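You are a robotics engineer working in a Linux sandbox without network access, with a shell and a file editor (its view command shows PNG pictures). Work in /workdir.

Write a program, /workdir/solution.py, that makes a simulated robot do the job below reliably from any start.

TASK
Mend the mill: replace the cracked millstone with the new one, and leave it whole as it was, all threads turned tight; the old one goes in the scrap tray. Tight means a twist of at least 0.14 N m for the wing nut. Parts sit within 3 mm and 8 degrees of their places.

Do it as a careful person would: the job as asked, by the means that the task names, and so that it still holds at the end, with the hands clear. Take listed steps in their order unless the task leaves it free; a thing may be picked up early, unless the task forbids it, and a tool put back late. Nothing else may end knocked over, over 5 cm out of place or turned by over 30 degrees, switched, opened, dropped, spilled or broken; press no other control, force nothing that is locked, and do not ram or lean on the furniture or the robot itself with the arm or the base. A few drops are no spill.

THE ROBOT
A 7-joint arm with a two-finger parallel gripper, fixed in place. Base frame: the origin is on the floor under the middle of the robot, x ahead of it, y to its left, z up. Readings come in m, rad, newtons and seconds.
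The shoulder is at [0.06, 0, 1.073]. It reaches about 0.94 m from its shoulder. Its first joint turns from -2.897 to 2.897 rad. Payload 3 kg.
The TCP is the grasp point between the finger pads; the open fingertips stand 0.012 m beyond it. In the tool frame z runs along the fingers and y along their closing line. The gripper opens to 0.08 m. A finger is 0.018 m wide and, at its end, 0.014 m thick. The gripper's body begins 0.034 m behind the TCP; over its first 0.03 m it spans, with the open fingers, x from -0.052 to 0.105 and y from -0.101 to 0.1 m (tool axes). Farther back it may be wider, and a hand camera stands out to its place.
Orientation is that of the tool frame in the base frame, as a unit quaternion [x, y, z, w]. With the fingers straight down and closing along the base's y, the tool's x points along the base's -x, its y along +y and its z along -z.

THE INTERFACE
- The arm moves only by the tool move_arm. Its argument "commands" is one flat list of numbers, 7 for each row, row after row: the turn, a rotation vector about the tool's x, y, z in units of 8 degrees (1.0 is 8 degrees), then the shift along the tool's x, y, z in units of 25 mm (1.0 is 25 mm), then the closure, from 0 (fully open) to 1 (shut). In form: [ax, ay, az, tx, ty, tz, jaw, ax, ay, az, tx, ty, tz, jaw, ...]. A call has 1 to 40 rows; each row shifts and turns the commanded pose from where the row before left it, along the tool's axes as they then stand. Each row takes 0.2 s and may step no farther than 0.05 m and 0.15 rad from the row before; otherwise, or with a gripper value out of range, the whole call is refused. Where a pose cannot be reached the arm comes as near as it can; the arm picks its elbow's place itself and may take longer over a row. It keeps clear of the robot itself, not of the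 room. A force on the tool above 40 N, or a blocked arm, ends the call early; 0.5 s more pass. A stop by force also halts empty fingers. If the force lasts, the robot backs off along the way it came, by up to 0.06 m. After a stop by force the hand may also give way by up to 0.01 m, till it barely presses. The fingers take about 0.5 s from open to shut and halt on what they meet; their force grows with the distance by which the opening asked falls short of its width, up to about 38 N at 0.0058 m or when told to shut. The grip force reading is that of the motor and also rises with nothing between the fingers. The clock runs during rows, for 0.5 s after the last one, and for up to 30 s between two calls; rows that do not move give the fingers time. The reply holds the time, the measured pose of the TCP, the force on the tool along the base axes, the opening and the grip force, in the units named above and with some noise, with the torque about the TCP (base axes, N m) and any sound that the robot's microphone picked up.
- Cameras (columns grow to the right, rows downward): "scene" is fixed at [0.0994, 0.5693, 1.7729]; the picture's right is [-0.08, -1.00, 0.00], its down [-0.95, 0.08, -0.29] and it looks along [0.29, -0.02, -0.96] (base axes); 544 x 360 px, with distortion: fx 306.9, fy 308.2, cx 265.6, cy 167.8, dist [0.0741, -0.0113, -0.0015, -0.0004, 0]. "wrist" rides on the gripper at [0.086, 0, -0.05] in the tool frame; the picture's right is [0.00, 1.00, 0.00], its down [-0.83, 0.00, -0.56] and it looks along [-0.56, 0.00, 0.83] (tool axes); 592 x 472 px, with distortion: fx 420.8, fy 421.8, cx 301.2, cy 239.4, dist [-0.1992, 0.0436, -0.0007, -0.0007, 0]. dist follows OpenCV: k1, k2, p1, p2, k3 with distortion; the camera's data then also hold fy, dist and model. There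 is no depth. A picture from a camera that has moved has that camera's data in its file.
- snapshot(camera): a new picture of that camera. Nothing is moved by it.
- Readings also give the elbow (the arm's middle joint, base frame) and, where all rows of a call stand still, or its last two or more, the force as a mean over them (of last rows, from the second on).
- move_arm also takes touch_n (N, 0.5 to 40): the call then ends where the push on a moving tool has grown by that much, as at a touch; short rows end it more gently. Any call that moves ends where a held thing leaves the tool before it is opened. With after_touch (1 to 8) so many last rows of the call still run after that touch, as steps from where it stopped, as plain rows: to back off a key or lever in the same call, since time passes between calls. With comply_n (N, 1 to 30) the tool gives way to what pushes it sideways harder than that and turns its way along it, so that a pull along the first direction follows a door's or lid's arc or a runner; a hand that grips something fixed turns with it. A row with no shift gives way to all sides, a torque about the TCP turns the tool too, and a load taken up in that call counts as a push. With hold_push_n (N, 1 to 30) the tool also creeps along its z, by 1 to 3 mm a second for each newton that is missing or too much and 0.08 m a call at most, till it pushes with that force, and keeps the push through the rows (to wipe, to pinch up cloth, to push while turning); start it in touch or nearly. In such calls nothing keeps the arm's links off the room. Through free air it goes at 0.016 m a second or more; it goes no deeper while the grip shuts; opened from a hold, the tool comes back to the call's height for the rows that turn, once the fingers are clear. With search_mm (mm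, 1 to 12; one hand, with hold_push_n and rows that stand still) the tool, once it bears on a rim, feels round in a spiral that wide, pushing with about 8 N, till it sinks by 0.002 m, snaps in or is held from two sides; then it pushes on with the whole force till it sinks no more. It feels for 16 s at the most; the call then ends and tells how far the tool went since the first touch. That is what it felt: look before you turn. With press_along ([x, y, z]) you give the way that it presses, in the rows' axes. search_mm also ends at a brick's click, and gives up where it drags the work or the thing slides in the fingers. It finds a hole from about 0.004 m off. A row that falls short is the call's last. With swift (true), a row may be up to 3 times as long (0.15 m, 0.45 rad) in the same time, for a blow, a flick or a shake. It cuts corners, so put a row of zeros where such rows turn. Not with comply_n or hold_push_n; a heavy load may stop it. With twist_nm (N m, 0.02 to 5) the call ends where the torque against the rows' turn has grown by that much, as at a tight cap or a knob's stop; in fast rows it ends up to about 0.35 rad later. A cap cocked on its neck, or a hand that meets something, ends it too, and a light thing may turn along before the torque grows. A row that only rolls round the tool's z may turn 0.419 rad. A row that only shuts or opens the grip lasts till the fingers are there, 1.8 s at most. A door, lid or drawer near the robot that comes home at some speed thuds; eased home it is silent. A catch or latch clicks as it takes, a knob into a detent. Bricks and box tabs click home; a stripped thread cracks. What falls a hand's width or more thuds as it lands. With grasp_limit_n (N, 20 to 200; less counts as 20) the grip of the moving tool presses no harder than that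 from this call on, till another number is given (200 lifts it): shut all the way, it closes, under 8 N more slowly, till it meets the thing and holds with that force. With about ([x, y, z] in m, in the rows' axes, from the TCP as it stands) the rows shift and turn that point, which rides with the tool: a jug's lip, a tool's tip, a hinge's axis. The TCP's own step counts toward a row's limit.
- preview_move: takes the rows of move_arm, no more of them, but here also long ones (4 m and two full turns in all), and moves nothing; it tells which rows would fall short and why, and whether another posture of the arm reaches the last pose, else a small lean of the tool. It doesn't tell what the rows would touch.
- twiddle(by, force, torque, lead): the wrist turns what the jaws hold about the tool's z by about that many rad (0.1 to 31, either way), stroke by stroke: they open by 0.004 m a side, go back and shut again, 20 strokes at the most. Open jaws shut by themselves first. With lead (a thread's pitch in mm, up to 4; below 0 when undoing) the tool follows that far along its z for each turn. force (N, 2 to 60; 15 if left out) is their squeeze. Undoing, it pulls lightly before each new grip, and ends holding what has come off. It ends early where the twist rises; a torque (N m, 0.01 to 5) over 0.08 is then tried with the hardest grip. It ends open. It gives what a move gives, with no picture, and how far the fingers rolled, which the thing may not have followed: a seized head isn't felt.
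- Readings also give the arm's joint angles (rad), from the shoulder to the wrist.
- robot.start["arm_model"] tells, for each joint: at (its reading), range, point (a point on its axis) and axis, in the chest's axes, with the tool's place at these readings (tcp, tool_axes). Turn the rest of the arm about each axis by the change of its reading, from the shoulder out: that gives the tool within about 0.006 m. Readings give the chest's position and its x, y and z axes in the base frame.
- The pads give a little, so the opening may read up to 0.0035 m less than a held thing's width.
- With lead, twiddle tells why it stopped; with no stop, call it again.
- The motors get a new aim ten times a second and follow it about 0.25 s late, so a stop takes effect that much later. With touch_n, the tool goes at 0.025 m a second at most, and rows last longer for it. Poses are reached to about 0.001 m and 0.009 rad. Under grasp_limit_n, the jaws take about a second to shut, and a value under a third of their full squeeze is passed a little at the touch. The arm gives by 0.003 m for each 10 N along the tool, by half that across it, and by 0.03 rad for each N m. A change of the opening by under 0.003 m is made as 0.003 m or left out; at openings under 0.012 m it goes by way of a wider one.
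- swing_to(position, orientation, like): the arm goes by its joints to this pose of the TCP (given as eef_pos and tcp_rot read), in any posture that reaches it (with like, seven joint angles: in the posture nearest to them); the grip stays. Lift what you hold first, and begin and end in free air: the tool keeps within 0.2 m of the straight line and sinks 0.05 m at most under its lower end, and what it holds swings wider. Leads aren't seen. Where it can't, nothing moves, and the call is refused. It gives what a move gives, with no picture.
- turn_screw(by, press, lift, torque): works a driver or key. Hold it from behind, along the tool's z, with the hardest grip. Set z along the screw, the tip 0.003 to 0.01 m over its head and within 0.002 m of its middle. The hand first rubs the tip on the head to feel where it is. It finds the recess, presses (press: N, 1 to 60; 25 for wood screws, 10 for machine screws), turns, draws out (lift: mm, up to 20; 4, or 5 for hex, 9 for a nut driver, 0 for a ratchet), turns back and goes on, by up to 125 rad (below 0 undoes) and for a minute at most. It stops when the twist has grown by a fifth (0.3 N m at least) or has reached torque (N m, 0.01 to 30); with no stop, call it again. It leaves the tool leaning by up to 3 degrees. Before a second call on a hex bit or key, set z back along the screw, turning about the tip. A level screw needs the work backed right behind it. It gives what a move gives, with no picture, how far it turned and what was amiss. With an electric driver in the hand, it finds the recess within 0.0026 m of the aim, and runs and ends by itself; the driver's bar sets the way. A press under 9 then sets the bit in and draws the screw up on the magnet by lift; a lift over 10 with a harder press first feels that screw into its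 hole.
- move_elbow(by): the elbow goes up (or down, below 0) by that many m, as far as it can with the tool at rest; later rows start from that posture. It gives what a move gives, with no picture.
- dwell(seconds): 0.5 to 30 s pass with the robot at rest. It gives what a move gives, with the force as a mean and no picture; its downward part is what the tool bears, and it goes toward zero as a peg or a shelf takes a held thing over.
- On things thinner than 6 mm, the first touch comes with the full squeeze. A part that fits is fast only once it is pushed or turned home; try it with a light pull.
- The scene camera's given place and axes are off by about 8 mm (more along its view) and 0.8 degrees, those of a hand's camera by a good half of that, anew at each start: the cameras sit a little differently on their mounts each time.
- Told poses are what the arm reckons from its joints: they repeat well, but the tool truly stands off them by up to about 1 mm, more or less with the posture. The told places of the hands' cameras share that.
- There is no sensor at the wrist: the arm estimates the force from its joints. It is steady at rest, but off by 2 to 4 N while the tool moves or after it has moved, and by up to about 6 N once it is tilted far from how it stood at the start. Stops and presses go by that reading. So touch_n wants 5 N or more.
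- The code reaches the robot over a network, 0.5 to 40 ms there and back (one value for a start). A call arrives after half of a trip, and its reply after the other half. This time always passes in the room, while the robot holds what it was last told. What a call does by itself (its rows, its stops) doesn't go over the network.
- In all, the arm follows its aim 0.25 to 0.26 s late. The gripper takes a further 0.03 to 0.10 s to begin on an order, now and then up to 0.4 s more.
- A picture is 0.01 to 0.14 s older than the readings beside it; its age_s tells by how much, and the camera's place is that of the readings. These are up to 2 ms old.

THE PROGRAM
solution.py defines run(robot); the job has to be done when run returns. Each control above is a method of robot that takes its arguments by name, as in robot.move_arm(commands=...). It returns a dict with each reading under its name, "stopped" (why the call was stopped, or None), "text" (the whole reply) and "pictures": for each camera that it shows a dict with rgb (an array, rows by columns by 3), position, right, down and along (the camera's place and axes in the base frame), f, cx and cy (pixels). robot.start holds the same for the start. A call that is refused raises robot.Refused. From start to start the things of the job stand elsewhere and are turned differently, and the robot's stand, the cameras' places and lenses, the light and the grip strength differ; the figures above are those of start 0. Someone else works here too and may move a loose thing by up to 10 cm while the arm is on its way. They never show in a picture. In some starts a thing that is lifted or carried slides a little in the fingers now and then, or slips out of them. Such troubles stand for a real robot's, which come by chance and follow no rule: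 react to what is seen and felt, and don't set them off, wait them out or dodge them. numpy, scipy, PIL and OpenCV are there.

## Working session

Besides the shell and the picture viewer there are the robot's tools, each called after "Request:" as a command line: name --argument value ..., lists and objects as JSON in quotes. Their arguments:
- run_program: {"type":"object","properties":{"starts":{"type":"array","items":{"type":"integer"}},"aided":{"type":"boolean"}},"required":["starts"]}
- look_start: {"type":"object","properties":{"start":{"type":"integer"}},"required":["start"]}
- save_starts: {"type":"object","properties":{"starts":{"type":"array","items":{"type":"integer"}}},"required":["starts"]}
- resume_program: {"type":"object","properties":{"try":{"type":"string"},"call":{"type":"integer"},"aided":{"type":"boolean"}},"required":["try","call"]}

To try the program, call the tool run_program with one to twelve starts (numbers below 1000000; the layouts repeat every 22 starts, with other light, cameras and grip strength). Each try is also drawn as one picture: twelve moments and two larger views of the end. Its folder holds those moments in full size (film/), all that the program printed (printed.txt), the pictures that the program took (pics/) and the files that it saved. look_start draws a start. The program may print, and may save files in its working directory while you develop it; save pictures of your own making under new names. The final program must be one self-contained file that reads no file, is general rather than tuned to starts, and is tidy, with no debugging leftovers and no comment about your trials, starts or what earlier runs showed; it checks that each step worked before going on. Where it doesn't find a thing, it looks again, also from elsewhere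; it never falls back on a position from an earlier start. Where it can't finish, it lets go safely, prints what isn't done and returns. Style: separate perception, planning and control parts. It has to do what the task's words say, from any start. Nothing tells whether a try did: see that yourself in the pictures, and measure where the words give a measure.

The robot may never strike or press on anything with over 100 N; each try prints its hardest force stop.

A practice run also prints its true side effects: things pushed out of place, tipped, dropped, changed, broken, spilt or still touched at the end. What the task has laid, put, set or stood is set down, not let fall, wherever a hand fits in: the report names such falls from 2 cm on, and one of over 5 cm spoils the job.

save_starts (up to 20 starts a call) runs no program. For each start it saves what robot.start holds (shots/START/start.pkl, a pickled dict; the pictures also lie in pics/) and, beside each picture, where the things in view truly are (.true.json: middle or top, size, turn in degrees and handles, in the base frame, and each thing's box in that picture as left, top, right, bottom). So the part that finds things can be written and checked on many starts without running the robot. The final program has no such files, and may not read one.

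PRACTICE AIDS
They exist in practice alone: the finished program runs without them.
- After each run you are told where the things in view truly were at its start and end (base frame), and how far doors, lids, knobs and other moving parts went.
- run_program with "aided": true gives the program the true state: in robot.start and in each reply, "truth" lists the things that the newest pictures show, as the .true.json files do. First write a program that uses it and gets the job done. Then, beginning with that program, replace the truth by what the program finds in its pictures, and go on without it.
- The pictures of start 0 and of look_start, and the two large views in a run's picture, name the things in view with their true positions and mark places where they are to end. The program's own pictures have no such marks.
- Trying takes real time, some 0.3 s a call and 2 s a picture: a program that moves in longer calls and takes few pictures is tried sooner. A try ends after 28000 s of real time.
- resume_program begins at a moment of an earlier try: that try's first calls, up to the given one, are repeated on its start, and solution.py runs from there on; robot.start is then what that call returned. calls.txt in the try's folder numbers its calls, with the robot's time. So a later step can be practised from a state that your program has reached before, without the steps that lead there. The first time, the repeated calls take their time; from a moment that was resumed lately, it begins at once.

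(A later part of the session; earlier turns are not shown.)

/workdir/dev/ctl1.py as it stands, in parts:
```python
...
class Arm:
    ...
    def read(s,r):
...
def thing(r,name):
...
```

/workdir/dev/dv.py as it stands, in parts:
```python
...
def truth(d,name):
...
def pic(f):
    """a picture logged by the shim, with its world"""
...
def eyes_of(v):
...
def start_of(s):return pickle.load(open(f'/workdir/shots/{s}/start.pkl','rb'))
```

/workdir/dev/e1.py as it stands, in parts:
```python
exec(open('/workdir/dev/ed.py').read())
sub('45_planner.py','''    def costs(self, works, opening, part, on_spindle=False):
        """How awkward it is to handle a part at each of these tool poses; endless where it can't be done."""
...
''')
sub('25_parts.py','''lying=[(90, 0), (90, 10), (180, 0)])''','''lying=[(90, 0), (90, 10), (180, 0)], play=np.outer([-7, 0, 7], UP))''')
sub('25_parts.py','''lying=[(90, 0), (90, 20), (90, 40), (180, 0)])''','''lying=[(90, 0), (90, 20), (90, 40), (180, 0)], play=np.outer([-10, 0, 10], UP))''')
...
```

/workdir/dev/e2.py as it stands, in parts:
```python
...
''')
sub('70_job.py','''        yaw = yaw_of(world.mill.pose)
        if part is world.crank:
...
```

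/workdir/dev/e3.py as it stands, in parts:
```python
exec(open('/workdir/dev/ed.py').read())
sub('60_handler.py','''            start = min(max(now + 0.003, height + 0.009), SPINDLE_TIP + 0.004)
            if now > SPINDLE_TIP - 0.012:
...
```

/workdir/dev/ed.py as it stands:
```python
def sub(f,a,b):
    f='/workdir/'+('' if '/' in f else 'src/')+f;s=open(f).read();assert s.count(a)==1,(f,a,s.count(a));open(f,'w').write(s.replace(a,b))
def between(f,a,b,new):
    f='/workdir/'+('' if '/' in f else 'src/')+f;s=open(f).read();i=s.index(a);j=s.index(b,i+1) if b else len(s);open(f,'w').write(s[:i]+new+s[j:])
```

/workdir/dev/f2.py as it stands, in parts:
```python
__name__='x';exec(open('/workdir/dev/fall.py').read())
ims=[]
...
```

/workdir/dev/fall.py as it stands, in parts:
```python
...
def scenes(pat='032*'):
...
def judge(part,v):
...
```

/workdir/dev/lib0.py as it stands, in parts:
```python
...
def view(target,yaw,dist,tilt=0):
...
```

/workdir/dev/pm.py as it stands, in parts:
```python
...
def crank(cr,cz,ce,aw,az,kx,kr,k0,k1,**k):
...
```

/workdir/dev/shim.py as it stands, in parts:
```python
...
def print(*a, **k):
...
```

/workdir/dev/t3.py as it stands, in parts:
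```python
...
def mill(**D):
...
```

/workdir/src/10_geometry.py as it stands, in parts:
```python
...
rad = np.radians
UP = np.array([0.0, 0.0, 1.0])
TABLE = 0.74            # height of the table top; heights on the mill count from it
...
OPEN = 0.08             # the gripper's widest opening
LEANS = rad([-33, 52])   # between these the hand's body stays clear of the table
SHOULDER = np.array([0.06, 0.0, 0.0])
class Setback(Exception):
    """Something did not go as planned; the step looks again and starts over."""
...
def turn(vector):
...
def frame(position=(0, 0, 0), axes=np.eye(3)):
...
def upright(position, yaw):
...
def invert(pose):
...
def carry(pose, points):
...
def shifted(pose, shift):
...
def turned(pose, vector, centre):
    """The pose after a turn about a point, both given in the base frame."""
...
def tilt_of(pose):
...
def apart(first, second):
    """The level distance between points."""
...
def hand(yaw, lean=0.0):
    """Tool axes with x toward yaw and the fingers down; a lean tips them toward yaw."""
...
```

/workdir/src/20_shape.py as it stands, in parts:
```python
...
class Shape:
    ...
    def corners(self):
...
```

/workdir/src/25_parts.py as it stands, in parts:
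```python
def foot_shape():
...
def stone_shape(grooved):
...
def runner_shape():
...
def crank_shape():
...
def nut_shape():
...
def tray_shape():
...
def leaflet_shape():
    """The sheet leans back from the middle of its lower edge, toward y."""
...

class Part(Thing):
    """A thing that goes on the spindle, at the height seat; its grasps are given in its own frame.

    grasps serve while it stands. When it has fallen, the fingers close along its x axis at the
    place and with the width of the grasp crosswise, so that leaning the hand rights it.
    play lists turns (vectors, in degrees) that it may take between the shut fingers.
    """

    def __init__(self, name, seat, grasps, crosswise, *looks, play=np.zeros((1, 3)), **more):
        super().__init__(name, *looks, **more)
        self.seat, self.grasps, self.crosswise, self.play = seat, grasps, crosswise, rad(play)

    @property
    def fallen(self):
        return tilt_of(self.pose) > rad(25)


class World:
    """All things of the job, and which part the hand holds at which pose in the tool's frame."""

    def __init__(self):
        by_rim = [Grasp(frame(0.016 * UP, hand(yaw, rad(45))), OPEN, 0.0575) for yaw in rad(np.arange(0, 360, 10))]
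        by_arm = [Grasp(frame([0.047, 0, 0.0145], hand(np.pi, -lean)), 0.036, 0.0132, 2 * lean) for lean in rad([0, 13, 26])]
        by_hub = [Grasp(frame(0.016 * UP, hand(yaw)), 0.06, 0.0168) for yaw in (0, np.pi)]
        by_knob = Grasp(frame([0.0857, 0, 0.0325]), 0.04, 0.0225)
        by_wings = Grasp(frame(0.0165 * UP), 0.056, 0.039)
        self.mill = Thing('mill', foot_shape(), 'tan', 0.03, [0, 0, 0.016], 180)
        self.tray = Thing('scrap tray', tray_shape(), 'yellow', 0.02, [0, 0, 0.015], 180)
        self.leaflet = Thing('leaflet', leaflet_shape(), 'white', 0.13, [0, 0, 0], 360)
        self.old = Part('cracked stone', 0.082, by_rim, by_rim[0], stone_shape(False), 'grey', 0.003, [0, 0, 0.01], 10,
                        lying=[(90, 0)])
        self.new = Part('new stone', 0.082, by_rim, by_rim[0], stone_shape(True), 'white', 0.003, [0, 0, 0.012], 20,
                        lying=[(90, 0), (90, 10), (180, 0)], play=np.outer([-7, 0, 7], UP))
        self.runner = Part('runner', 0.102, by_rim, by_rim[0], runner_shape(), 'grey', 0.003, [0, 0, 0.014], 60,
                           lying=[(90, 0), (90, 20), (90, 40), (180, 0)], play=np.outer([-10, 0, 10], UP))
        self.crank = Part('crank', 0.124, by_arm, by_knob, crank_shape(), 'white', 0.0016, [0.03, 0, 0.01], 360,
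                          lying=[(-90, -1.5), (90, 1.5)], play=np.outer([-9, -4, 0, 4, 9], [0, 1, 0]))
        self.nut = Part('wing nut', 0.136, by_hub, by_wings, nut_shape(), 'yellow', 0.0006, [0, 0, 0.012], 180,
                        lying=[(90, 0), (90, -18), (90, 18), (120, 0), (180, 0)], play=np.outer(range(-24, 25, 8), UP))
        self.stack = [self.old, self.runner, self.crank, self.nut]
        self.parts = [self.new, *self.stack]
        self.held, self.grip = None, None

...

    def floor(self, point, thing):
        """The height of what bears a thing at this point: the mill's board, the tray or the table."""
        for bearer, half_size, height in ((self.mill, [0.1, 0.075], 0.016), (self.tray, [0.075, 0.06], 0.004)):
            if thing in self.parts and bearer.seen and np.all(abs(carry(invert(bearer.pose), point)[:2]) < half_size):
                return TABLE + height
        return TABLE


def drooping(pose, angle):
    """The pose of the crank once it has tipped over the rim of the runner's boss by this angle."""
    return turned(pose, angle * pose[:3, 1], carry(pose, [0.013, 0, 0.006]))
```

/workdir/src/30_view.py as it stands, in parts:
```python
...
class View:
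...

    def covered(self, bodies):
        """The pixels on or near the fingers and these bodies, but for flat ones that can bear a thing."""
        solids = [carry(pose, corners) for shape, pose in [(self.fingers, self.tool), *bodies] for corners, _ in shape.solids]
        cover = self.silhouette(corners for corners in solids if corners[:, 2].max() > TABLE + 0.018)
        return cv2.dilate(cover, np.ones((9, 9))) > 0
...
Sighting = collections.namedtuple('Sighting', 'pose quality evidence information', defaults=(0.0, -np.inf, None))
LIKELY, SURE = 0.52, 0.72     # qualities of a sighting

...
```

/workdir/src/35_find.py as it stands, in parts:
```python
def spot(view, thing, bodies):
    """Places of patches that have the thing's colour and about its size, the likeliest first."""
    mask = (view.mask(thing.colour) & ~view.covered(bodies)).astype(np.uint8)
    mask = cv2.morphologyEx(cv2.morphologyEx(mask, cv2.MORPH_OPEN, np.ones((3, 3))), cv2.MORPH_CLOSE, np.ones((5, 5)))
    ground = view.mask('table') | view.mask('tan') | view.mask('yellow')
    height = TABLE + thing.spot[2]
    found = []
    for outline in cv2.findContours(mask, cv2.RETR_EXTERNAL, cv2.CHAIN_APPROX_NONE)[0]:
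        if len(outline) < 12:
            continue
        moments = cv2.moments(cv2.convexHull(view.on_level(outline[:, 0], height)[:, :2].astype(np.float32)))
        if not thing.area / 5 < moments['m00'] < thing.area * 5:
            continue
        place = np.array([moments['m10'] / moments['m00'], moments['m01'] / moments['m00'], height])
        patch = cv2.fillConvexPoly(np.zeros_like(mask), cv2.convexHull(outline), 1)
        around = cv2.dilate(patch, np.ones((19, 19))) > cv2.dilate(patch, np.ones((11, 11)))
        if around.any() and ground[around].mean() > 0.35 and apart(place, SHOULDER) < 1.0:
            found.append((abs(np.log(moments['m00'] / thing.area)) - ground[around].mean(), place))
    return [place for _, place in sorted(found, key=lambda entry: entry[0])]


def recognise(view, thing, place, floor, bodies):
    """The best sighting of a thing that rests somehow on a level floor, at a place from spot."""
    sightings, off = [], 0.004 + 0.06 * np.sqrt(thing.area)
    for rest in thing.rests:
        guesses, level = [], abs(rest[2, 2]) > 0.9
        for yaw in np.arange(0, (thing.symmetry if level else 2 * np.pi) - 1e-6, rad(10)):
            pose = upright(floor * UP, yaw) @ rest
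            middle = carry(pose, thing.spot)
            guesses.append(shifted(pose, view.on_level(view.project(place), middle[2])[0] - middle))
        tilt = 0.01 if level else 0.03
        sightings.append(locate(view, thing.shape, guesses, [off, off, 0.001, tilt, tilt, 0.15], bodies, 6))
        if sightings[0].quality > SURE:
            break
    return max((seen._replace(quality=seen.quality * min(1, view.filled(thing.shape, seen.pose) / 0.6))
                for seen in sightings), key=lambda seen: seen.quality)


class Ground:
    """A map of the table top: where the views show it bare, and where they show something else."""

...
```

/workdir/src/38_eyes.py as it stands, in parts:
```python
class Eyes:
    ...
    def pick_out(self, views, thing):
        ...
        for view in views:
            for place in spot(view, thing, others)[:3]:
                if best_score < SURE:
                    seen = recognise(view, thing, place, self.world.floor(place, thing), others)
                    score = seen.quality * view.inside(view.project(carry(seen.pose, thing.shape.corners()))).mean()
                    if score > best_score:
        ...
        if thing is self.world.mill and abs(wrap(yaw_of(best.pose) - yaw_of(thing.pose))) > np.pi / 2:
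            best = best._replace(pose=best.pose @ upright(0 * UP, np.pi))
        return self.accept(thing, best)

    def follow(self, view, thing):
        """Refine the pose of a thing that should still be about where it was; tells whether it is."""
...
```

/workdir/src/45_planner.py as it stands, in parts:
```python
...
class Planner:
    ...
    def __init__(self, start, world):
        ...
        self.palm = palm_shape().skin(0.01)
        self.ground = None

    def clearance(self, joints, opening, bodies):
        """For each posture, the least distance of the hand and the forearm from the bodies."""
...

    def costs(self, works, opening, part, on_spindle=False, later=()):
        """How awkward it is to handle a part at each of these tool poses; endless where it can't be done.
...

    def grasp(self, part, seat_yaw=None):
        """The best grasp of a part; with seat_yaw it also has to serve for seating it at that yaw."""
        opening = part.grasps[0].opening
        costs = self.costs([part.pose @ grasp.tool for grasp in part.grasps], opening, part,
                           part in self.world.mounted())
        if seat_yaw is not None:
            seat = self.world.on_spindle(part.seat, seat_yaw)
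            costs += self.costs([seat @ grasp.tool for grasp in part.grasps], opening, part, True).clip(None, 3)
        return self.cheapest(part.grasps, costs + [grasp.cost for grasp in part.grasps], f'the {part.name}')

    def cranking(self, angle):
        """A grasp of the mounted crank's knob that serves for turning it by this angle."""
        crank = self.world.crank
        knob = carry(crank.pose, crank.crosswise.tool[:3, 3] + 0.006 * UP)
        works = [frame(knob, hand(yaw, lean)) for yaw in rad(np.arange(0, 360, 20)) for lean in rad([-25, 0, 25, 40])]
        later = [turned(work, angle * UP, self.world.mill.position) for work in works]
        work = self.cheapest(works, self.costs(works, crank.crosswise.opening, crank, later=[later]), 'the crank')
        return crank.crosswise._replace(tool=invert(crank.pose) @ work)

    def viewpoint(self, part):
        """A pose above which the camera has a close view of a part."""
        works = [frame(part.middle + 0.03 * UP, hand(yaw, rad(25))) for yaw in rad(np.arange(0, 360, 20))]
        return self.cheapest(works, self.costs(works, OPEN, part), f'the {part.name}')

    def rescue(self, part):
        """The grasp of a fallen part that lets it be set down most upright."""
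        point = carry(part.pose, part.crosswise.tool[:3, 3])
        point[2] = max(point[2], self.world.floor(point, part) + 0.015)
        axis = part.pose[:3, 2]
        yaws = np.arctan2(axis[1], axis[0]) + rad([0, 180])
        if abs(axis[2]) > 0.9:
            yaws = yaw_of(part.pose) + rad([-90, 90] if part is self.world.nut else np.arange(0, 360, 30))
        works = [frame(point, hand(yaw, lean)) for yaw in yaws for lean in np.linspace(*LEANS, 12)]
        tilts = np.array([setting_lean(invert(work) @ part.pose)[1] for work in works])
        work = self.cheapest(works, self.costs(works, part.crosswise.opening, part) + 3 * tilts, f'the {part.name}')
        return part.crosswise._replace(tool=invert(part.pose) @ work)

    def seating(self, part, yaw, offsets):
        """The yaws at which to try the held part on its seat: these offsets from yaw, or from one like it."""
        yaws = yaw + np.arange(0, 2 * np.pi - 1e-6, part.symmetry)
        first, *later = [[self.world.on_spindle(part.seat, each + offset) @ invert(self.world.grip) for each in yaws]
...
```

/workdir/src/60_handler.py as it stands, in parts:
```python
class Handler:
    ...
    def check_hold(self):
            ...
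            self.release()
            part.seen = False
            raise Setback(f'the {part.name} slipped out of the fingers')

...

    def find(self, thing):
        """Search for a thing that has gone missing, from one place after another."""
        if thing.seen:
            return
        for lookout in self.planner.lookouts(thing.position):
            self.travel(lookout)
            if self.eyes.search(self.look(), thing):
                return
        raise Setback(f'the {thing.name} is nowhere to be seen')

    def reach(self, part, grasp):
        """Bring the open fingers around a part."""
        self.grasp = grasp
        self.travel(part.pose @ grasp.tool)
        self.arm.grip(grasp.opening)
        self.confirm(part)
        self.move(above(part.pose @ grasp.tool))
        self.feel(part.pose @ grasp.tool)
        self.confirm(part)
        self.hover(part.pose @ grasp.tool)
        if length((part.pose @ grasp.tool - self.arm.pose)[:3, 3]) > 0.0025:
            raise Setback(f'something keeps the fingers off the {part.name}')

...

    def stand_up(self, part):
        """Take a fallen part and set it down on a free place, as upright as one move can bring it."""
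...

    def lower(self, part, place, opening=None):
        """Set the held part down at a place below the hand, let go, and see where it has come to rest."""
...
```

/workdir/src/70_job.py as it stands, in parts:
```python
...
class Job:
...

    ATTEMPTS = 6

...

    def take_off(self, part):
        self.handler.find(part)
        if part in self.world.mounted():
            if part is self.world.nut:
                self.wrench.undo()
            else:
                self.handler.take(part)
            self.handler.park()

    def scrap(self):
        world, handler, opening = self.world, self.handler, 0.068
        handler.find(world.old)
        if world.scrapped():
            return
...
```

View /workdir/dev/a.png

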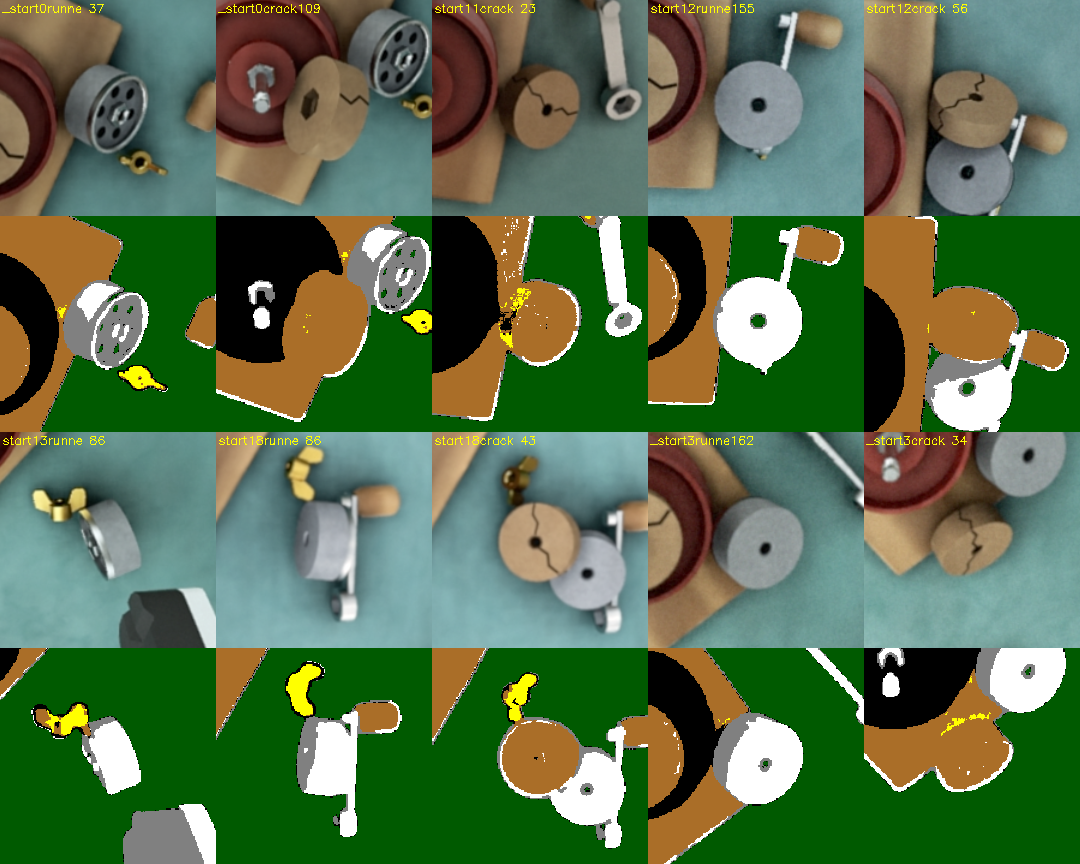

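```bash
cd /workdir && python - <<'E'
exec(open('dev/ed.py').read())
between('35_find.py','def spot(','class Ground','''def spot(view, thing, bodies):
    """Pixels amid patches that have the thing's colour and about its size, the likeliest first."""
    ground = view.mask('table') | view.mask('tan') | view.mask('yellow')
    height, found = TABLE + thing.spot[2], []
    for flat in (0.018, 0):     # it may lie on a flat body, or touch one of its own colour
        mask = (view.mask(thing.colour) & ~view.covered(bodies, flat)).astype(np.uint8)
        mask = cv2.morphologyEx(cv2.morphologyEx(mask, cv2.MORPH_OPEN, np.ones((3, 3))), cv2.MORPH_CLOSE, np.ones((5, 5)))
        for outline in cv2.findContours(mask, cv2.RETR_EXTERNAL, cv2.CHAIN_APPROX_NONE)[0]:
            moments = cv2.moments(cv2.convexHull(view.on_level(outline[:, 0], height)[:, :2].astype(np.float32)))
            if len(outline) < 12 or not thing.area / 5 < moments['m00'] < thing.area * 5:
                continue
            place = np.array([moments['m10'] / moments['m00'], moments['m01'] / moments['m00'], height])
            patch = cv2.fillConvexPoly(np.zeros_like(mask), cv2.convexHull(outline), 1)
            around = cv2.dilate(patch, np.ones((19, 19))) > cv2.dilate(patch, np.ones((11, 11)))
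            if (around.any() and ground[around].mean() > 0.35 and apart(place, SHOULDER) < 1.0
                    and all(apart(place, other) > 0.01 for _, other in found)):
                found.append((abs(np.log(moments['m00'] / thing.area)) - ground[around].mean(), place))
    return [view.project(place) for _, place in sorted(found, key=lambda entry: entry[0])]


def recognise(view, thing, pixel, floors, bodies):
    """The best sighting of a thing at a pixel from spot: at rest on one of the level floors, or else tumbled."""
    off = 0.004 + 0.06 * np.sqrt(thing.area)

    def sighting(poses, spread, *more):
        middles = np.array([carry(pose, thing.spot) for pose in poses])
        shifts = view.on_level(np.tile(pixel, (len(poses), 1)), middles[:, 2]) - middles
        seen = locate(view, thing.shape, [*map(shifted, poses, shifts), *more], [off, off, *spread], bodies, 6)
        return seen._replace(quality=seen.quality * min(1, view.filled(thing.shape, seen.pose) / 0.6))

    best = Sighting(thing.pose)
    for rest in thing.rests:
        period, tilt = (thing.symmetry, 0.01) if abs(rest[2, 2]) > 0.99 else (2 * np.pi, 0.03)
        for floor in floors:
            seen = sighting([upright(floor * UP, yaw) @ rest for yaw in np.arange(0, period - 1e-6, rad(10))],
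                            [0.001, tilt, tilt, 0.15])
            best = max(best, seen, key=lambda each: each.quality)
        if best.quality > PLAIN:
            return best
    for floor in floors if isinstance(thing, Part) else []:
        tumbled = [thing.resting(frame(axes=axes), floor) for axes in Rotation.random(500, 0).as_matrix()]
        seen = sighting(tumbled, [0.008, 0.2, 0.2, 0.2], best.pose)
        if seen.quality > best.quality + 0.06:
            best = seen
    return best


''')
sub('30_view.py','''LIKELY, SURE = 0.52, 0.72     # qualities of a sighting''','''LIKELY, SURE, PLAIN = 0.52, 0.72, 0.8     # qualities of a sighting''')
sub('30_view.py','''    def covered(self, bodies):
        """The pixels on or near the fingers and these bodies, but for flat ones that can bear a thing."""
''','''    def covered(self, bodies, flat=0.018):
        """The pixels on or near the fingers and these bodies, but for solids that are no higher than flat."""
''')
sub('30_view.py','> TABLE + 0.018)','> TABLE + flat)')
sub('38_eyes.py','''            for place in spot(view, thing, others)[:3]:
                if best_score < SURE:
                    seen = recognise(view, thing, place, self.world.floor(place, thing), others)
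''','''            for pixel in spot(view, thing, others)[:3]:
                if best_score < SURE:
                    ray = view.on_level([pixel] * 3, TABLE + np.array([0.01, 0.03, 0.09]))
                    seen = recognise(view, thing, pixel, {self.world.floor(point, thing) for point in ray}, others)
''')
sub('25_parts.py',"stone_shape(False), 'grey'","stone_shape(False), 'tan'")
between('25_parts.py','    def floor(self','def drooping','''    def floor(self, point, thing):
        """The height of what bears a thing at this point: the mill's bowl or board, the tray or the table."""
        for bearer, half_size, height in ((self.mill, 0.045, 0.062), (self.mill, [0.1, 0.075], 0.016),
                                          (self.tray, [0.075, 0.06], 0.004)):
            x, y, z = carry(invert(bearer.pose), point)
            if thing in self.parts and bearer.seen and np.all(np.abs([x, y]) < half_size) and z > height - 0.02:
                return TABLE + height
        return TABLE


''')
sub('25_parts.py',"lying=[(-90, -1.5), (90, 1.5)]","lying=[(-90, -1.5), (90, 1.5), (158, 90)]")
E
python - <<'E'
exec(open('/workdir/dev/dv.py').read())
w=World()
for r in w.crank.rests:
    c=carry(r,w.crank.shape.corners());lo=c[:,2]<0.001
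    print(np.degrees(tilt_of(r)),np.round(w.crank.shape.corners()[lo][[0,-1]],3).tolist())
# stable rests from the hull
for t,com in ((w.nut,[0,0,.0095]),(w.crank,[.04,0,.012])):
    H=ConvexHull(t.shape.corners());E=np.unique(np.round(H.equations,3),axis=0)
    out=[]
    for e in E:
        n=e[:3];p=np.array(com)-n*(n@com+e[3])
        if (H.equations[:,:3]@p+H.equations[:,3]).max()<0.0005: out.append((round(np.degrees(np.arccos(-n[2]))),round(np.degrees(np.arctan2(-n[0],-n[1]))),round(-(n@com+e[3])*1e3,1)))
    print(t.name,sorted(set(out)))
E
```

```text
0.0 [[0.014, 0.0, 0.0], [0.091, -0.001, 0.0]]
89.99999999999999 [[0.004, 0.014, 0.0], [-0.004, 0.014, 0.012]]
89.99999999999999 [[-0.004, -0.014, 0.0], [0.004, -0.014, 0.012]]
157.99999999999997 [[-0.012, 0.007, 0.012], [0.078, -0.002, 0.048]]
wing nut [(0, -180, np.float64(9.5)), (44, -97, np.float64(12.8)), (44, -83, np.float64(12.8)), (44, 83, np.float64(12.8)), (44, 97, np.float64(12.8)), (45, -90, np.float64(12.7)), (45, 90, np.float64(12.7)), (47, -113, np.float64(13.5)), (47, -67, np.float64(13.5)), (47, 67, np.float64(13.5)), (47, 113, np.float64(13.5)), (54, -127, np.float64(12.6)), (54, -53, np.float64(12.6)), (54, 53, np.float64(12.6)), (54, 127, np.float64(12.6)), (90, -172, np.float64(9.0)), (90, -160, np.float64(9.0)), (90, -159, np.float64(9.1)), (90, -21, np.float64(9.1)), (90, -20, np.float64(9.0)), (90, -8, np.float64(9.0)), (90, 8, np.float64(9.0)), (90, 20, np.float64(9.0)), (90, 21, np.float64(9.1)), (90, 159, np.float64(9.1)), (90, 160, np.float64(9.0)), (90, 172, np.float64(9.0)), (102, -165, np.float64(9.0)), (102, -15, np.float64(9.0)), (102, 15, np.float64(9.0)), (102, 165, np.float64(9.0)), (112, -173, np.float64(9.5)), (112, -7, np.float64(9.5)), (112, 7, np.float64(9.5)), (112, 173, np.float64(9.5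)), (117, -176, np.float64(8.7)), (117, -4, np.float64(8.7)), (117, 4, np.float64(8.7)), (117, 176, np.float64(8.7)), (120, -180, np.float64(9.3)), (120, 0, np.float64(9.3)), (180, -180, np.float64(14.5))]
crank [(0, 0, np.float64(12.0)), (74, -174, np.float64(12.6)), (74, -6, np.float64(12.6)), (90, -178, np.float64(12.9)), (90, -2, np.float64(12.9)), (133, 19, np.float64(19.3)), (133, 161, np.float64(19.3)), (137, 22, np.float64(19.7)), (137, 158, np.float64(19.7)), (148, 38, np.float64(19.7)), (148, 142, np.float64(19.7)), (154, 52, np.float64(20.2)), (154, 128, np.float64(20.2)), (157, 67, np.float64(19.4)), (157, 113, np.float64(19.4)), (158, 83, np.float64(19.5)), (158, 97, np.float64(19.5))]
```

```bash
cd /workdir && (OMP_NUM_THREADS=1 python dev/fall.py nut crank > /tmp/a.txt 2>&1 & OMP_NUM_THREADS=1 python dev/fall.py runner crack > /tmp/b.txt 2>&1; wait); cat /tmp/a.txt /tmp/b.txt
```

```text
_start0 wing nu [   4. -119.   13.] tilt 0 OK  q0.91 err [0 0 0] tilt 0/0 1s
_start0 crank [  78. -207.   14.] tilt 91 OK  q0.89 err [1 3 3] tilt 92/91 4s
_start1 wing nu [ 36. -71.  30.] tilt 0 OK  q0.97 err [ -8   1 -18] tilt 0/0 1s
_start1 crank [ 247. -223.   13.] tilt 91 --  q0.00  3s | OK  q0.53 err [-14 -15  47] tilt 60/91 9s
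start11 wing nu [ -1.  -1. 156.] tilt 0 OK  q0.83 err [ 1  0 -5] tilt 0/0 1s
start11 crank [  30. -127.    9.] tilt 158 OK  q0.83 err [ 1 -1  0] tilt 157/158 6s
start12 wing nu [ -35. -108.   12.] tilt 0 OK  q0.93 err [ 0 -1  0] tilt 0/0 1s
start12 crank [ -15. -125.   19.] tilt 91 OK  q0.79 err [-2  0 -5] tilt 91/91 14s
start13 wing nu [  -2. -132.   10.] tilt 90 OK  q0.84 err [1 0 0] tilt 92/90 1s
start13 crank [261. -66.  10.] tilt 158 OK  q0.80 err [ 0 -1  0] tilt 158/158 13s
start16 wing nu [  50. -104.   12.] tilt 0 OK  q0.86 err [ 1 -2  0] tilt 0/0 1s
start16 crank [ 200. -176.   13.] tilt 91 OK  q0.85 err [38 29 44] tilt 119/91 11s
start17 wing nu [   6. -238.    9.] tilt 90 OK  q0.87 err [ 0 -1  0] tilt 90/90 2s
start17 crank [ 44.  -0. 143.] tilt 12 OK  q0.76 err [1 1 1] tilt 7/12 3s
start18 wing nu [ 28. -90.   9.] tilt 90 OK  q0.82 err [0 1 0] tilt 90/90 3s
start18 crank [  36. -147.   13.] tilt 91 OK  q0.72 err [ 0  1 -1] tilt 91/91 33s
_start3 wing nu [-57. -52.  26.] tilt 120 OK  q0.70 err [-1  0 -2] tilt 119/120 22s
_start3 crank [ -64. -155.   13.] tilt 91 OK  q0.83 err [1 0 3] tilt 81/91 13s
_start9 wing nu [-79. -90.  13.] tilt 0 OK  q0.92 err [ 0 -1  0] tilt 0/0 1s
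_start9 crank [-24. -74.  43.] tilt 0 OK  q0.91 err [-1  1 -2] tilt 0/0 4s
_start0 runner [ 41. -85.  29.] tilt 37 OK  q0.98 err [0 1 0] tilt 38/37 22s
_start0 cracked [  0. -40. 100.] tilt 109 OK  q0.65 err [-211 -220  -90] tilt 45/109 9s
_start1 runner [  3.   2. 116.] tilt 0 OK  q0.99 err [-3  2  0] tilt 0/0 0s
start11 cracked [-16. -94.  21.] tilt 23 OK  q0.93 err [ 1 -2  1] tilt 157/23 8s
start12 runner [-27. -93.  41.] tilt 155 OK  q0.99 err [-1 -3 -1] tilt 155/155 11s
start12 cracked [  29. -102.   29.] tilt 56 OK  q0.93 err [ 0 -1  1] tilt 124/56 7s
start13 runner [   1. -168.   29.] tilt 86 OK  q0.75 err [2 1 1] tilt 88/86 11s
start13 cracked [ 0. -0. 93.] tilt 0 OK  q0.96 err [0 0 1] tilt 0/0 0s
start16 runner [  50. -143.   14.] tilt 0 OK  q0.91 err [ 1 -1  0] tilt 0/0 1s
start16 cracked [-1. -0. 92.] tilt 0 OK  q0.93 err [ 1 -1  1] tilt 0/0 0s
start18 runner [  32. -153.   28.] tilt 86 OK  q0.64 err [-6 -1  0] tilt 74/86 11s
start18 cracked [  38. -151.   25.] tilt 43 OK  q0.99 err [2 1 3] tilt 137/43 6s
_start3 runner [-67. -57.  39.] tilt 162 OK  q0.87 err [0 1 1] tilt 161/162 12s
_start3 cracked [-108.   10.   25.] tilt 34 OK  q0.89 err [1 0 1] tilt 146/34 12s
_start9 runner [  1.  -1. 117.] tilt 0 OK  q1.00 err [ 0  1 -1] tilt 0/0 0s
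_start9 cracked [ 0. -0. 93.] tilt 0 OK  q0.95 err [0 0 1] tilt 0/0 0s
```

```bash
cd /workdir && python - <<'E'
exec(open('/workdir/dev/dv.py').read())
for i in (20,21,22,23,24,25):
    v=pic('runs/032_start1/%03d.pkl'%i)
    print(i,truth(v.d,'runner stone'),truth(v.d,'seed mill foot')['centre'],v.world.mill.position)
E
grep -n -A25 "DROP runner" runs/032_start1/log.txt | cut -c1-170
```

```text
20 {'name': 'runner stone', 'centre': [0.589, 0.545, 0.856], 'size': [0.058, 0.057, 0.028], 'yaw': -54.0, 'tilt': 0, 'foot_top_z': [0.842, 0.87]} [0.588, 0.546, 0.815] [0.5863 0.5476 0.7403]
21 {'name': 'runner stone', 'centre': [0.589, 0.545, 0.856], 'size': [0.058, 0.057, 0.028], 'yaw': -54.0, 'tilt': 0, 'foot_top_z': [0.842, 0.87]} [0.588, 0.546, 0.815] [0.5863 0.5476 0.7403]
22 {'name': 'runner stone', 'centre': [0.589, 0.545, 0.856], 'size': [0.058, 0.057, 0.028], 'yaw': -54.0, 'tilt': 0, 'foot_top_z': [0.842, 0.87]} [0.588, 0.546, 0.815] [0.5863 0.5476 0.7403]
23 {'name': 'runner stone', 'centre': [0.589, 0.545, 0.856], 'size': [0.058, 0.057, 0.028], 'yaw': -54.0, 'tilt': 0, 'foot_top_z': [0.842, 0.87]} [0.588, 0.546, 0.815] [0.5863 0.5476 0.7403]
24 {'name': 'runner stone', 'centre': [0.589, 0.545, 0.856], 'size': [0.058, 0.057, 0.028], 'yaw': -54.0, 'tilt': 0, 'foot_top_z': [0.842, 0.87]} [0.588, 0.546, 0.815] [0.5863 0.5476 0.7403]
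25 {'name': 'runner stone', 'centre': [0.589, 0.545, 0.856], 'size': [0.058, 0.057, 0.028], 'yaw': -54.0, 'tilt': 0, 'foot_top_z': [0.842, 0.87]} [0.588, 0.546, 0.815] [0.5863 0.5476 0.7403]
228:##### DROP runner row 0 pics 20 [  3.   2. 116.] tilt 0
229-===== put the cracked stone in the scrap tray
230-c213 t303.3 swing p[498.8 426.2 1136.4] g80.0 F[-1, 1, -1] Mz0.04 [0.83, 0.22, 0.07, 1.62, -0.41, 1.43, -0.61]  
231-c214 t305.0 swing p[586.2 548.0 990.3] g80.0 F[0, 2, 0] Mz-0.05 [0.99, 0.85, -0.0, 1.09, -0.79, 1.39, -1.23]  
232-c215 t306.1 move_3 p[586.5 548.0 918.2] g80.0 F[-1, 1, 0] Mz0.10 q3 -0.01 q7 -1.15  
233-c216 t306.8 move_1 p[586.3 548.1 918.5] g80.0 F[-1, 1, 0] Mz0.05 q3 -0.01 q7 -1.15  
234-c217 pic 023
235-      SEE cracked stone q0.59 [586.9 546.0 823.0] yaw[-71.6] tilt[0.1] ERR [-1.1 0.0 1.0] yaw [-2.6] truetilt 0  
236-c218 t307.7 move_1 p[586.8 546.6 919.0] g80.0 F[-1, 2, 0] Mz0.07 q3 -0.01 q7 -1.15  
237-c219 t312.4 move_20{'touch_n': 10} p[586.2 547.8 848.2] g80.0 F[-1, 3, 0] Mz-0.17 q3 -0.02 q7 -1.08 stopped in row 20: the force on the tool changed by as much as was
238-c220 pic 024
239-      SEE cracked stone q0.70 [584.6 548.2 822.3] yaw[-71.6] tilt[0.0] ERR [-3.4 2.2 0.3] yaw [-2.6] truetilt 0  
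240-c221 t313.9 move_3{'touch_n': 10} p[585.4 547.4 847.7] g80.0 F[-2, 4, 0] Mz-0.16 q3 -0.02 q7 -1.08 stopped in row 3: the force on the tool changed by as much as was a
241-c222 t315.0 move_3{'touch_n': 10} p[585.2 547.7 847.4] g80.0 F[-3, 4, 1] Mz-0.03 q3 -0.02 q7 -1.09 stopped in row 3: the force on the tool changed by as much as was a
242-##### put the cracked stone in the scrap tray: something keeps the fingers off the cracked stone
243-c223 t317.1 move_7 p[586.6 546.0 989.5] g80.0 F[0, 2, -2] Mz-0.21 q3 -0.01 q7 -1.23  
244-c224 t317.8 swing p[584.7 549.1 990.0] g80.0 F[0, 2, -1] Mz-0.18 [0.99, 0.87, -0.0, 1.06, -0.78, 1.41, -1.21]  
245-c225 t318.9 move_3 p[584.4 547.8 918.5] g80.0 F[0, 1, -1] Mz-0.04 q3 -0.01 q7 -1.14  
246-c226 t319.7 move_1 p[584.2 547.9 918.2] g80.0 F[1, 1, -1] Mz-0.02 q3 -0.01 q7 -1.14  
247-c227 pic 025
248-      SEE cracked stone q0.56 [586.0 548.8 825.2] yaw[-76.1] tilt[0.1] ERR [-2.0 2.8 3.2] yaw [3.9] truetilt 0  
249-c228 t320.6 move_1 p[586.0 548.9 921.3] g80.0 F[0, 2, -1] Mz-0.04 q3 -0.01 q7 -1.13  
250-c229 t325.1 move_20{'touch_n': 10} p[585.6 551.0 845.8] g80.0 F[-3, 2, 6] Mz0.24 q3 -0.02 q7 -1.07  
251-c230 pic 026
252-      SEE cracked stone q0.55 [584.0 547.1 823.7] yaw[-72.5] tilt[0.1] ERR [-4.0 1.1 1.7] yaw [-2.5] truetilt 0  
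253-c231 t326.4 move_2{'touch_n': 10} p[583.5 550.6 844.6] g80.0 F[-2, 2, 0] Mz0.03 q3 -0.02 q7 -1.07 stopped in row 2: the force on the tool changed by as much as was as
```

```bash
cd /workdir && python - <<'E'
exec(open('dev/ed.py').read())
sub('35_find.py','if seen.quality > best.quality + 0.06:','if seen.quality > max(SURE, best.quality + 0.06):')
between('25_parts.py','    def floor(self','def drooping','''    def floor(self, point, thing, margin=0.0):
        """The height of what bears a thing at or below this point: the mill's bowl or board, the tray or the table."""
        for bearer, half_size, height in ((self.mill, 0.045, 0.062), (self.mill, [0.1, 0.075], 0.016),
                                          (self.tray, [0.075, 0.06], 0.004)):
            x, y, z = carry(invert(bearer.pose), point)
            if thing in self.parts and bearer.seen and np.all(np.abs([x, y]) - margin < half_size) and z > height - 0.02:
                return TABLE + height
        return TABLE


''')
sub('38_eyes.py','''                    seen = recognise(view, thing, pixel, {self.world.floor(point, thing) for point in ray}, others)
''','''                    floors = {self.world.floor(point, thing, margin) for point in ray for margin in (-0.02, 0.02)}
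                    seen = recognise(view, thing, pixel, floors, others)
''')
sub('38_eyes.py','''            best = best._replace(pose=best.pose @ upright(0 * UP, np.pi))
''','''            best = best._replace(pose=best.pose @ upright(0 * UP, np.pi))
        if thing is self.world.old and tilt_of(best.pose) > np.pi / 2:      # it may go either way up
            best = best._replace(pose=best.pose @ frame(2 * thing.spot, turn([np.pi, 0, 0])))
''')
between('25_parts.py','class Part(Thing)','class World','''class Part(Thing):
    """A thing that goes on the spindle, at the height seat.

    Its grasps, given in its own frame, serve while it stands. Otherwise the fingers may close
    along the y axis of any of its pinches, at any lean, and leaning the hand back rights it.
    play lists turns (vectors, in degrees) that it may take between the shut fingers.
    """

    def __init__(self, name, seat, grasps, pinches, *looks, play=np.zeros((1, 3)), **more):
        super().__init__(name, *looks, **more)
        self.seat, self.grasps, self.pinches, self.play = seat, grasps, pinches, rad(play)


''')
between('25_parts.py','        by_rim = [','        self.stack = ','''        by_rim = [Grasp(frame(0.016 * UP, hand(yaw, rad(45))), OPEN, 0.0575) for yaw in rad(np.arange(0, 360, 10))]
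        by_arm = [Grasp(frame([0.047, 0, 0.0145], hand(np.pi, -lean)), 0.036, 0.0132, 2 * lean) for lean in rad([0, 13, 26])]
        by_hub = [Grasp(frame(0.016 * UP, hand(yaw)), 0.06, 0.0168) for yaw in (0, np.pi)]
        across = [Grasp(frame(0.012 * UP, hand(yaw)), OPEN, 0.0575) for yaw in rad(np.arange(0, 180, 30))]
        arm_and_knob = [Grasp(frame([0.047, 0, 0.0095]), 0.036, 0.0132),
                        Grasp(frame([0.0857, 0, 0.0325], hand(np.pi / 2)), 0.042, 0.0225)]
        hub_and_wings = [Grasp(frame(0.009 * UP), 0.04, 0.0168), Grasp(frame(0.0165 * UP, hand(np.pi / 2)), 0.058, 0.039)]
        self.mill = Thing('mill', foot_shape(), 'tan', 0.03, [0, 0, 0.016], 180)
        self.tray = Thing('scrap tray', tray_shape(), 'yellow', 0.02, [0, 0, 0.015], 180)
        self.leaflet = Thing('leaflet', leaflet_shape(), 'white', 0.13, [0, 0, 0], 360)
        self.old = Part('cracked stone', 0.082, by_rim, across, stone_shape(False), 'tan', 0.003, [0, 0, 0.01], 10,
                        lying=[(90, 0)])
        self.new = Part('new stone', 0.082, by_rim, across, stone_shape(True), 'white', 0.003, [0, 0, 0.012], 20,
                        lying=[(90, 0), (90, 10), (180, 0)], play=np.outer([-7, 0, 7], UP))
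        self.runner = Part('runner', 0.102, by_rim, across, runner_shape(), 'grey', 0.003, [0, 0, 0.014], 60,
                           lying=[(90, 0), (90, 20), (90, 40), (180, 0)], play=np.outer([-10, 0, 10], UP))
        self.crank = Part('crank', 0.124, by_arm, arm_and_knob, crank_shape(), 'white', 0.0016, [0.03, 0, 0.01], 360,
                          lying=[(-90, -1.5), (90, 1.5), (158, 90)], play=np.outer([-9, -4, 0, 4, 9], [0, 1, 0]))
        self.nut = Part('wing nut', 0.136, by_hub, hub_and_wings, nut_shape(), 'yellow', 0.0006, [0, 0, 0.012], 180,
                        lying=[(90, 0), (90, -18), (90, 18), (120, 0), (180, 0)], play=np.outer(range(-24, 25, 8), UP))
''')
between('45_planner.py','    def grasp(self, part','    def seating(','''    def grasp(self, part, seat_yaw=None):
        """The best grasp of a standing part, or None; with seat_yaw it also has to serve for seating it at that yaw."""
        opening, mounted = part.grasps[0].opening, part in self.world.mounted()
        costs = self.costs([part.pose @ grasp.tool for grasp in part.grasps], opening, part, mounted)
        if seat_yaw is not None:
            seat = self.world.on_spindle(part.seat, seat_yaw)
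            costs += self.costs([seat @ grasp.tool for grasp in part.grasps], opening, part, True).clip(None, 3)
        if np.isfinite(costs).any() and (mounted or tilt_of(part.pose) < rad(7)):
            return part.grasps[np.argmin(costs + [grasp.cost for grasp in part.grasps])]

    def rescue(self, part):
        """A grasp of a part that has fallen or is hard to get at, by which it can be set down most upright."""
        grasps, costs = [], []
        for pinch in part.pinches:
            closing, point = (part.pose @ pinch.tool)[:3, [1, 3]].T
            if abs(closing[2]) > 0.5:
                continue
            works, lowest = [], self.world.floor(point, part, 0.01) + 0.015
            for yaw, lean in itertools.product(np.arctan2(-closing[0], closing[1]) + rad([0, 180]), np.linspace(*LEANS, 9)):
                work = frame(point, hand(yaw, lean)) @ frame(-0.004 * UP)
                works.append(shifted(work, max(0, lowest - work[2, 3]) * UP))
            tilts = np.array([setting_lean(invert(work) @ part.pose)[1] for work in works])
            grasps += [pinch._replace(tool=invert(part.pose) @ work) for work in works]
            costs += list(self.costs(works, pinch.opening) + 3 * tilts + 2 * abs(closing[2]))
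        return self.cheapest(grasps, costs + self.chance.uniform(0, 0.3, len(costs)), f'the {part.name}')

    def cranking(self, angle):
        """A grasp of the mounted crank's knob that serves for turning it by this angle."""
        crank = self.world.crank
        pinch = crank.pinches[1]
        knob = carry(crank.pose, pinch.tool[:3, 3] + 0.006 * UP)
        works = [frame(knob, hand(yaw, lean)) for yaw in rad(np.arange(0, 360, 20)) for lean in rad([-25, 0, 25, 40])]
        later = [turned(work, angle * UP, self.world.mill.position) for work in works]
        work = self.cheapest(works, self.costs(works, pinch.opening, crank, later=[later]), 'the crank')
        return pinch._replace(tool=invert(crank.pose) @ work)

    def viewpoint(self, part):
        """A pose from which the camera has a close view of a part."""
        choices = list(itertools.product((0.11, 0.16, 0.21), rad([25, 45, 5]), rad(np.arange(0, 360, 30))))
        poses = [overhead(frame(part.middle + height * UP, hand(yaw, lean)), 0) for height, lean, yaw in choices]
        costs = self.costs(poses, OPEN) + [20 * height + abs(lean - rad(25)) for height, lean, _ in choices]
        return self.cheapest(poses, costs + self.chance.uniform(0, 0.3, len(costs)), f'the {part.name}')

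''')
sub('45_planner.py','def costs(self, works, opening, part, on_spindle','def costs(self, works, opening, part=None, on_spindle')
sub('45_planner.py','''        self.ground = None
''','''        self.ground = None
        self.chance = np.random.default_rng(0)      # lets a second attempt differ from the first
''')
between('60_handler.py','    def find(self, thing)','    def reach(','''    def find(self, thing):
        """Search for a thing that has gone missing, from one place after another."""
        for lookout in [] if thing.seen else self.planner.lookouts(thing.position):
            self.travel(lookout)
            if self.eyes.search(self.look(), thing) and self.inspect(thing):
                return
        if not thing.seen:
            raise Setback(f'the {thing.name} is nowhere to be seen')

    def inspect(self, thing):
        """Check from close by how a loose part lies that was seen from afar; tells whether it is there."""
        if thing in self.world.parts and thing not in self.world.mounted():
            viewpoint = self.planner.viewpoint(thing)
            thing.seen = False
            self.travel(viewpoint)
            self.move(viewpoint)
            self.eyes.pick_out([self.look()], thing)
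        return thing.seen

''')
sub('60_handler.py','''            raise Setback(f'something keeps''','''            part.seen = False
            raise Setback(f'something keeps''')
between('60_handler.py','    def stand_up(self','    def lower(','''    def fetch(self, part):
        """Take a part that has fallen or is hard to get at, and set it on a free place, more upright than it lay."""
        self.reach(part, self.planner.rescue(part))
        self.close(part)
        self.park()

    def take(self, part, seat_yaw=None):
        """Get a part into the hand and free of the mill, wherever it is."""
        self.find(part)
        for _ in range(4):
            grasp = self.planner.grasp(part, seat_yaw)
            if grasp:
                self.reach(part, grasp)
                self.close(part)
                return self.draw_off(part)
            self.fetch(part)
        raise Setback(f'the {part.name} does not stay upright')

''')
between('70_job.py','    def take_off(','    def scrap(','''    def take_off(self, part):
        world, handler = self.world, self.handler
        handler.find(part)
        if part in world.mounted():
            if part is world.nut:
                self.wrench.undo()
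            else:
                handler.take(part)
            handler.park()
        elif apart(part.middle, world.mill.position) < 0.13:
            handler.fetch(part)

''')
sub('70_job.py','ATTEMPTS = 6','ATTEMPTS = 10')
E
grep -n "fallen\|crosswise" src/*.py; bash dev/build.sh; cat > dev/f3.py <<'E'
__name__='x';exec(open('/workdir/dev/fall.py').read())
def plan(r,n,p,k=0):
    v=pic(r+'/%03d.pkl'%(p+k));w=v.world;e=eyes_of(v);part=[t for t in w.parts if t.name==n][0]
    for t in w.stack[w.stack.index(part):]: t.seen=False
    part.pose=w.on_spindle(0.16,0);part.seen=False
    if not e.search(v,part): return 'not found'
    P=Planner(start_of(int(r.split('start')[1])%22),w);t0=time.time();out=judge(part,v)
    try:
        g=P.grasp(part)
        if g: return out+' proper'
        vp=P.viewpoint(part);out+=' view h%.0f lean %.0f'%((vp[2,3]-part.middle[2])*1e3,np.degrees(np.arcsin(vp[2,0])))
        g=P.rescue(part);W=part.pose@g.tool
        out+=' w%.0f lean %.0f z%.0f -> set %s'%(g.width*1e3,np.degrees(np.arcsin(W[2,0])),(W[2,3]-TABLE)*1e3,np.round(np.degrees(setting_lean(invert(g.tool)))))
    except Setback as s: out+=' '+str(s)
    return out+' %.0fs'%(time.time()-t0)
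S=[(r,n,p) for r,n,p,rest in scenes()]+[('/workdir/runs/030_start8','wing nut',10)]
for r,n,p in S[int(sys.argv[1])::2]: print(r[-7:],n[:7],plan(r,n,p),flush=True)
E
(OMP_NUM_THREADS=1 python dev/f3.py 0 > /tmp/a.txt 2>&1 & OMP_NUM_THREADS=1 python dev/f3.py 1 > /tmp/b.txt 2>&1; wait); cat /tmp/a.txt /tmp/b.txt
```

```text
src/25_parts.py:123:    when it has fallen over, as a roll about its x axis after a turn about its own axis (degrees).
src/45_planner.py:84:        """A grasp of a part that has fallen or is hard to get at, by which it can be set down most upright."""
src/60_handler.py:141:        """Take a part that has fallen or is hard to get at, and set it on a free place, more upright than it lay."""
1777 solution.py
_start0 wing nu err [0 0 0] tilt 0/0 view h110 lean 25 w39 lean -1 z20 -> set [-1.  0.] 1s
_start0 runner err [0 1 0] tilt 38/37 view h110 lean 25 w58 lean -1 z31 -> set [36.  0.] 1s
_start1 wing nu err [ -8   1 -18] tilt 0/0 view h110 lean 25 w39 lean 41 z31 -> set [41.  0.] 1s
_start1 runner err [-3  2  0] tilt 0/0 proper
start11 crank err [ 1 -1  0] tilt 157/158 view h110 lean 25 the hand cannot get at the crank 1s
start12 wing nu err [ 0 -1  0] tilt 0/0 view h110 lean 25 w39 lean -1 z20 -> set [-1.  0.] 1s
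start12 runner err [-1 -3 -1] tilt 155/155 view h110 lean 25 w58 lean -12 z46 -> set [52. 91.] 1s
start13 wing nu err [1 0 0] tilt 92/90 view h110 lean 25 w39 lean 41 z15 -> set [43. 90.] 1s
start13 runner err [2 1 1] tilt 88/86 view h110 lean 25 w58 lean -22 z33 -> set [52. 14.] 1s
start16 wing nu err [ 1 -2  0] tilt 0/0 view h110 lean 25 w17 lean -33 z15 -> set [-33.   0.] 1s
start16 runner err [ 1 -1  0] tilt 0/0 proper
start17 wing nu err [ 0 -1  0] tilt 90/90 view h110 lean 25 w39 lean 20 z15 -> set [20. 90.] 1s
start18 wing nu err [0 1 0] tilt 90/90 view h110 lean 25 the hand cannot get at the wing nut 1s
start18 runner err [3 1 1] tilt 91/86 view h110 lean 25 w58 lean -22 z33 -> set [52. 16.] 1s
_start3 wing nu err [-1  0 -2] tilt 119/120 view h110 lean 25 w39 lean -12 z31 -> set [17. 90.] 1s
_start3 runner err [-1  1 -1] tilt 162/162 view h110 lean 25 w58 lean -33 z44 -> set [ 52. 103.] 1s
_start9 wing nu err [ 0 -1  0] tilt 0/0 view h110 lean 25 w39 lean 9 z20 -> set [9. 0.] 1s
_start9 runner err [ 0  1 -1] tilt 0/0 proper
_start8 wing nu err [-1  8 -2] tilt 89/75 view h110 lean 25 the hand cannot get at the wing nut 1s
_start0 crank err [1 3 3] tilt 92/91 view h110 lean 25 w22 lean 52 z21 -> set [-33.   7.] 1s
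_start0 cracked not found
_start1 crank not found
start11 wing nu err [ 1  0 -5] tilt 0/0 proper
start11 cracked err [ 1 -2  1] tilt 23/23 view h110 lean 25 w58 lean -1 z27 -> set [22.  0.] 2s
start12 crank err [-2  0 -5] tilt 91/91 view h110 lean 25 w22 lean 20 z18 -> set [21. 90.] 1s
start12 cracked err [ 0 -1  1] tilt 56/56 view h110 lean 25 w58 lean 41 z34 -> set [-15.   0.] 1s
start13 crank err [ 0 -1  0] tilt 158/158 view h110 lean 25 w13 lean -12 z28 -> set [52. 95.] 1s
start13 cracked err [0 0 1] tilt 0/0 proper
start16 crank err [38 29 44] tilt 119/91 view h110 lean 25 w13 lean 31 z63 -> set [52. 98.] 1s
start16 cracked err [ 1 -1  1] tilt 0/0 proper
start17 crank err [1 1 1] tilt 7/12 proper
start18 crank err [ 0  1 -1] tilt 91/91 view h110 lean 25 w22 lean 20 z15 -> set [21. 90.] 1s
start18 cracked err [2 1 3] tilt 43/43 view h110 lean 25 w58 lean 31 z33 -> set [-12.   0.] 1s
_start3 crank err [1 0 3] tilt 81/91 view h110 lean 25 w22 lean -33 z22 -> set [48.  0.] 1s
_start3 cracked err [1 0 1] tilt 34/34 view h110 lean 25 w58 lean -1 z32 -> set [33.  0.] 1s
_start9 crank err [-1  1 -2] tilt 0/0 view h110 lean 25 w22 lean 52 z51 -> set [52.  0.] 1s
_start9 cracked err [0 0 1] tilt 0/0 proper
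```

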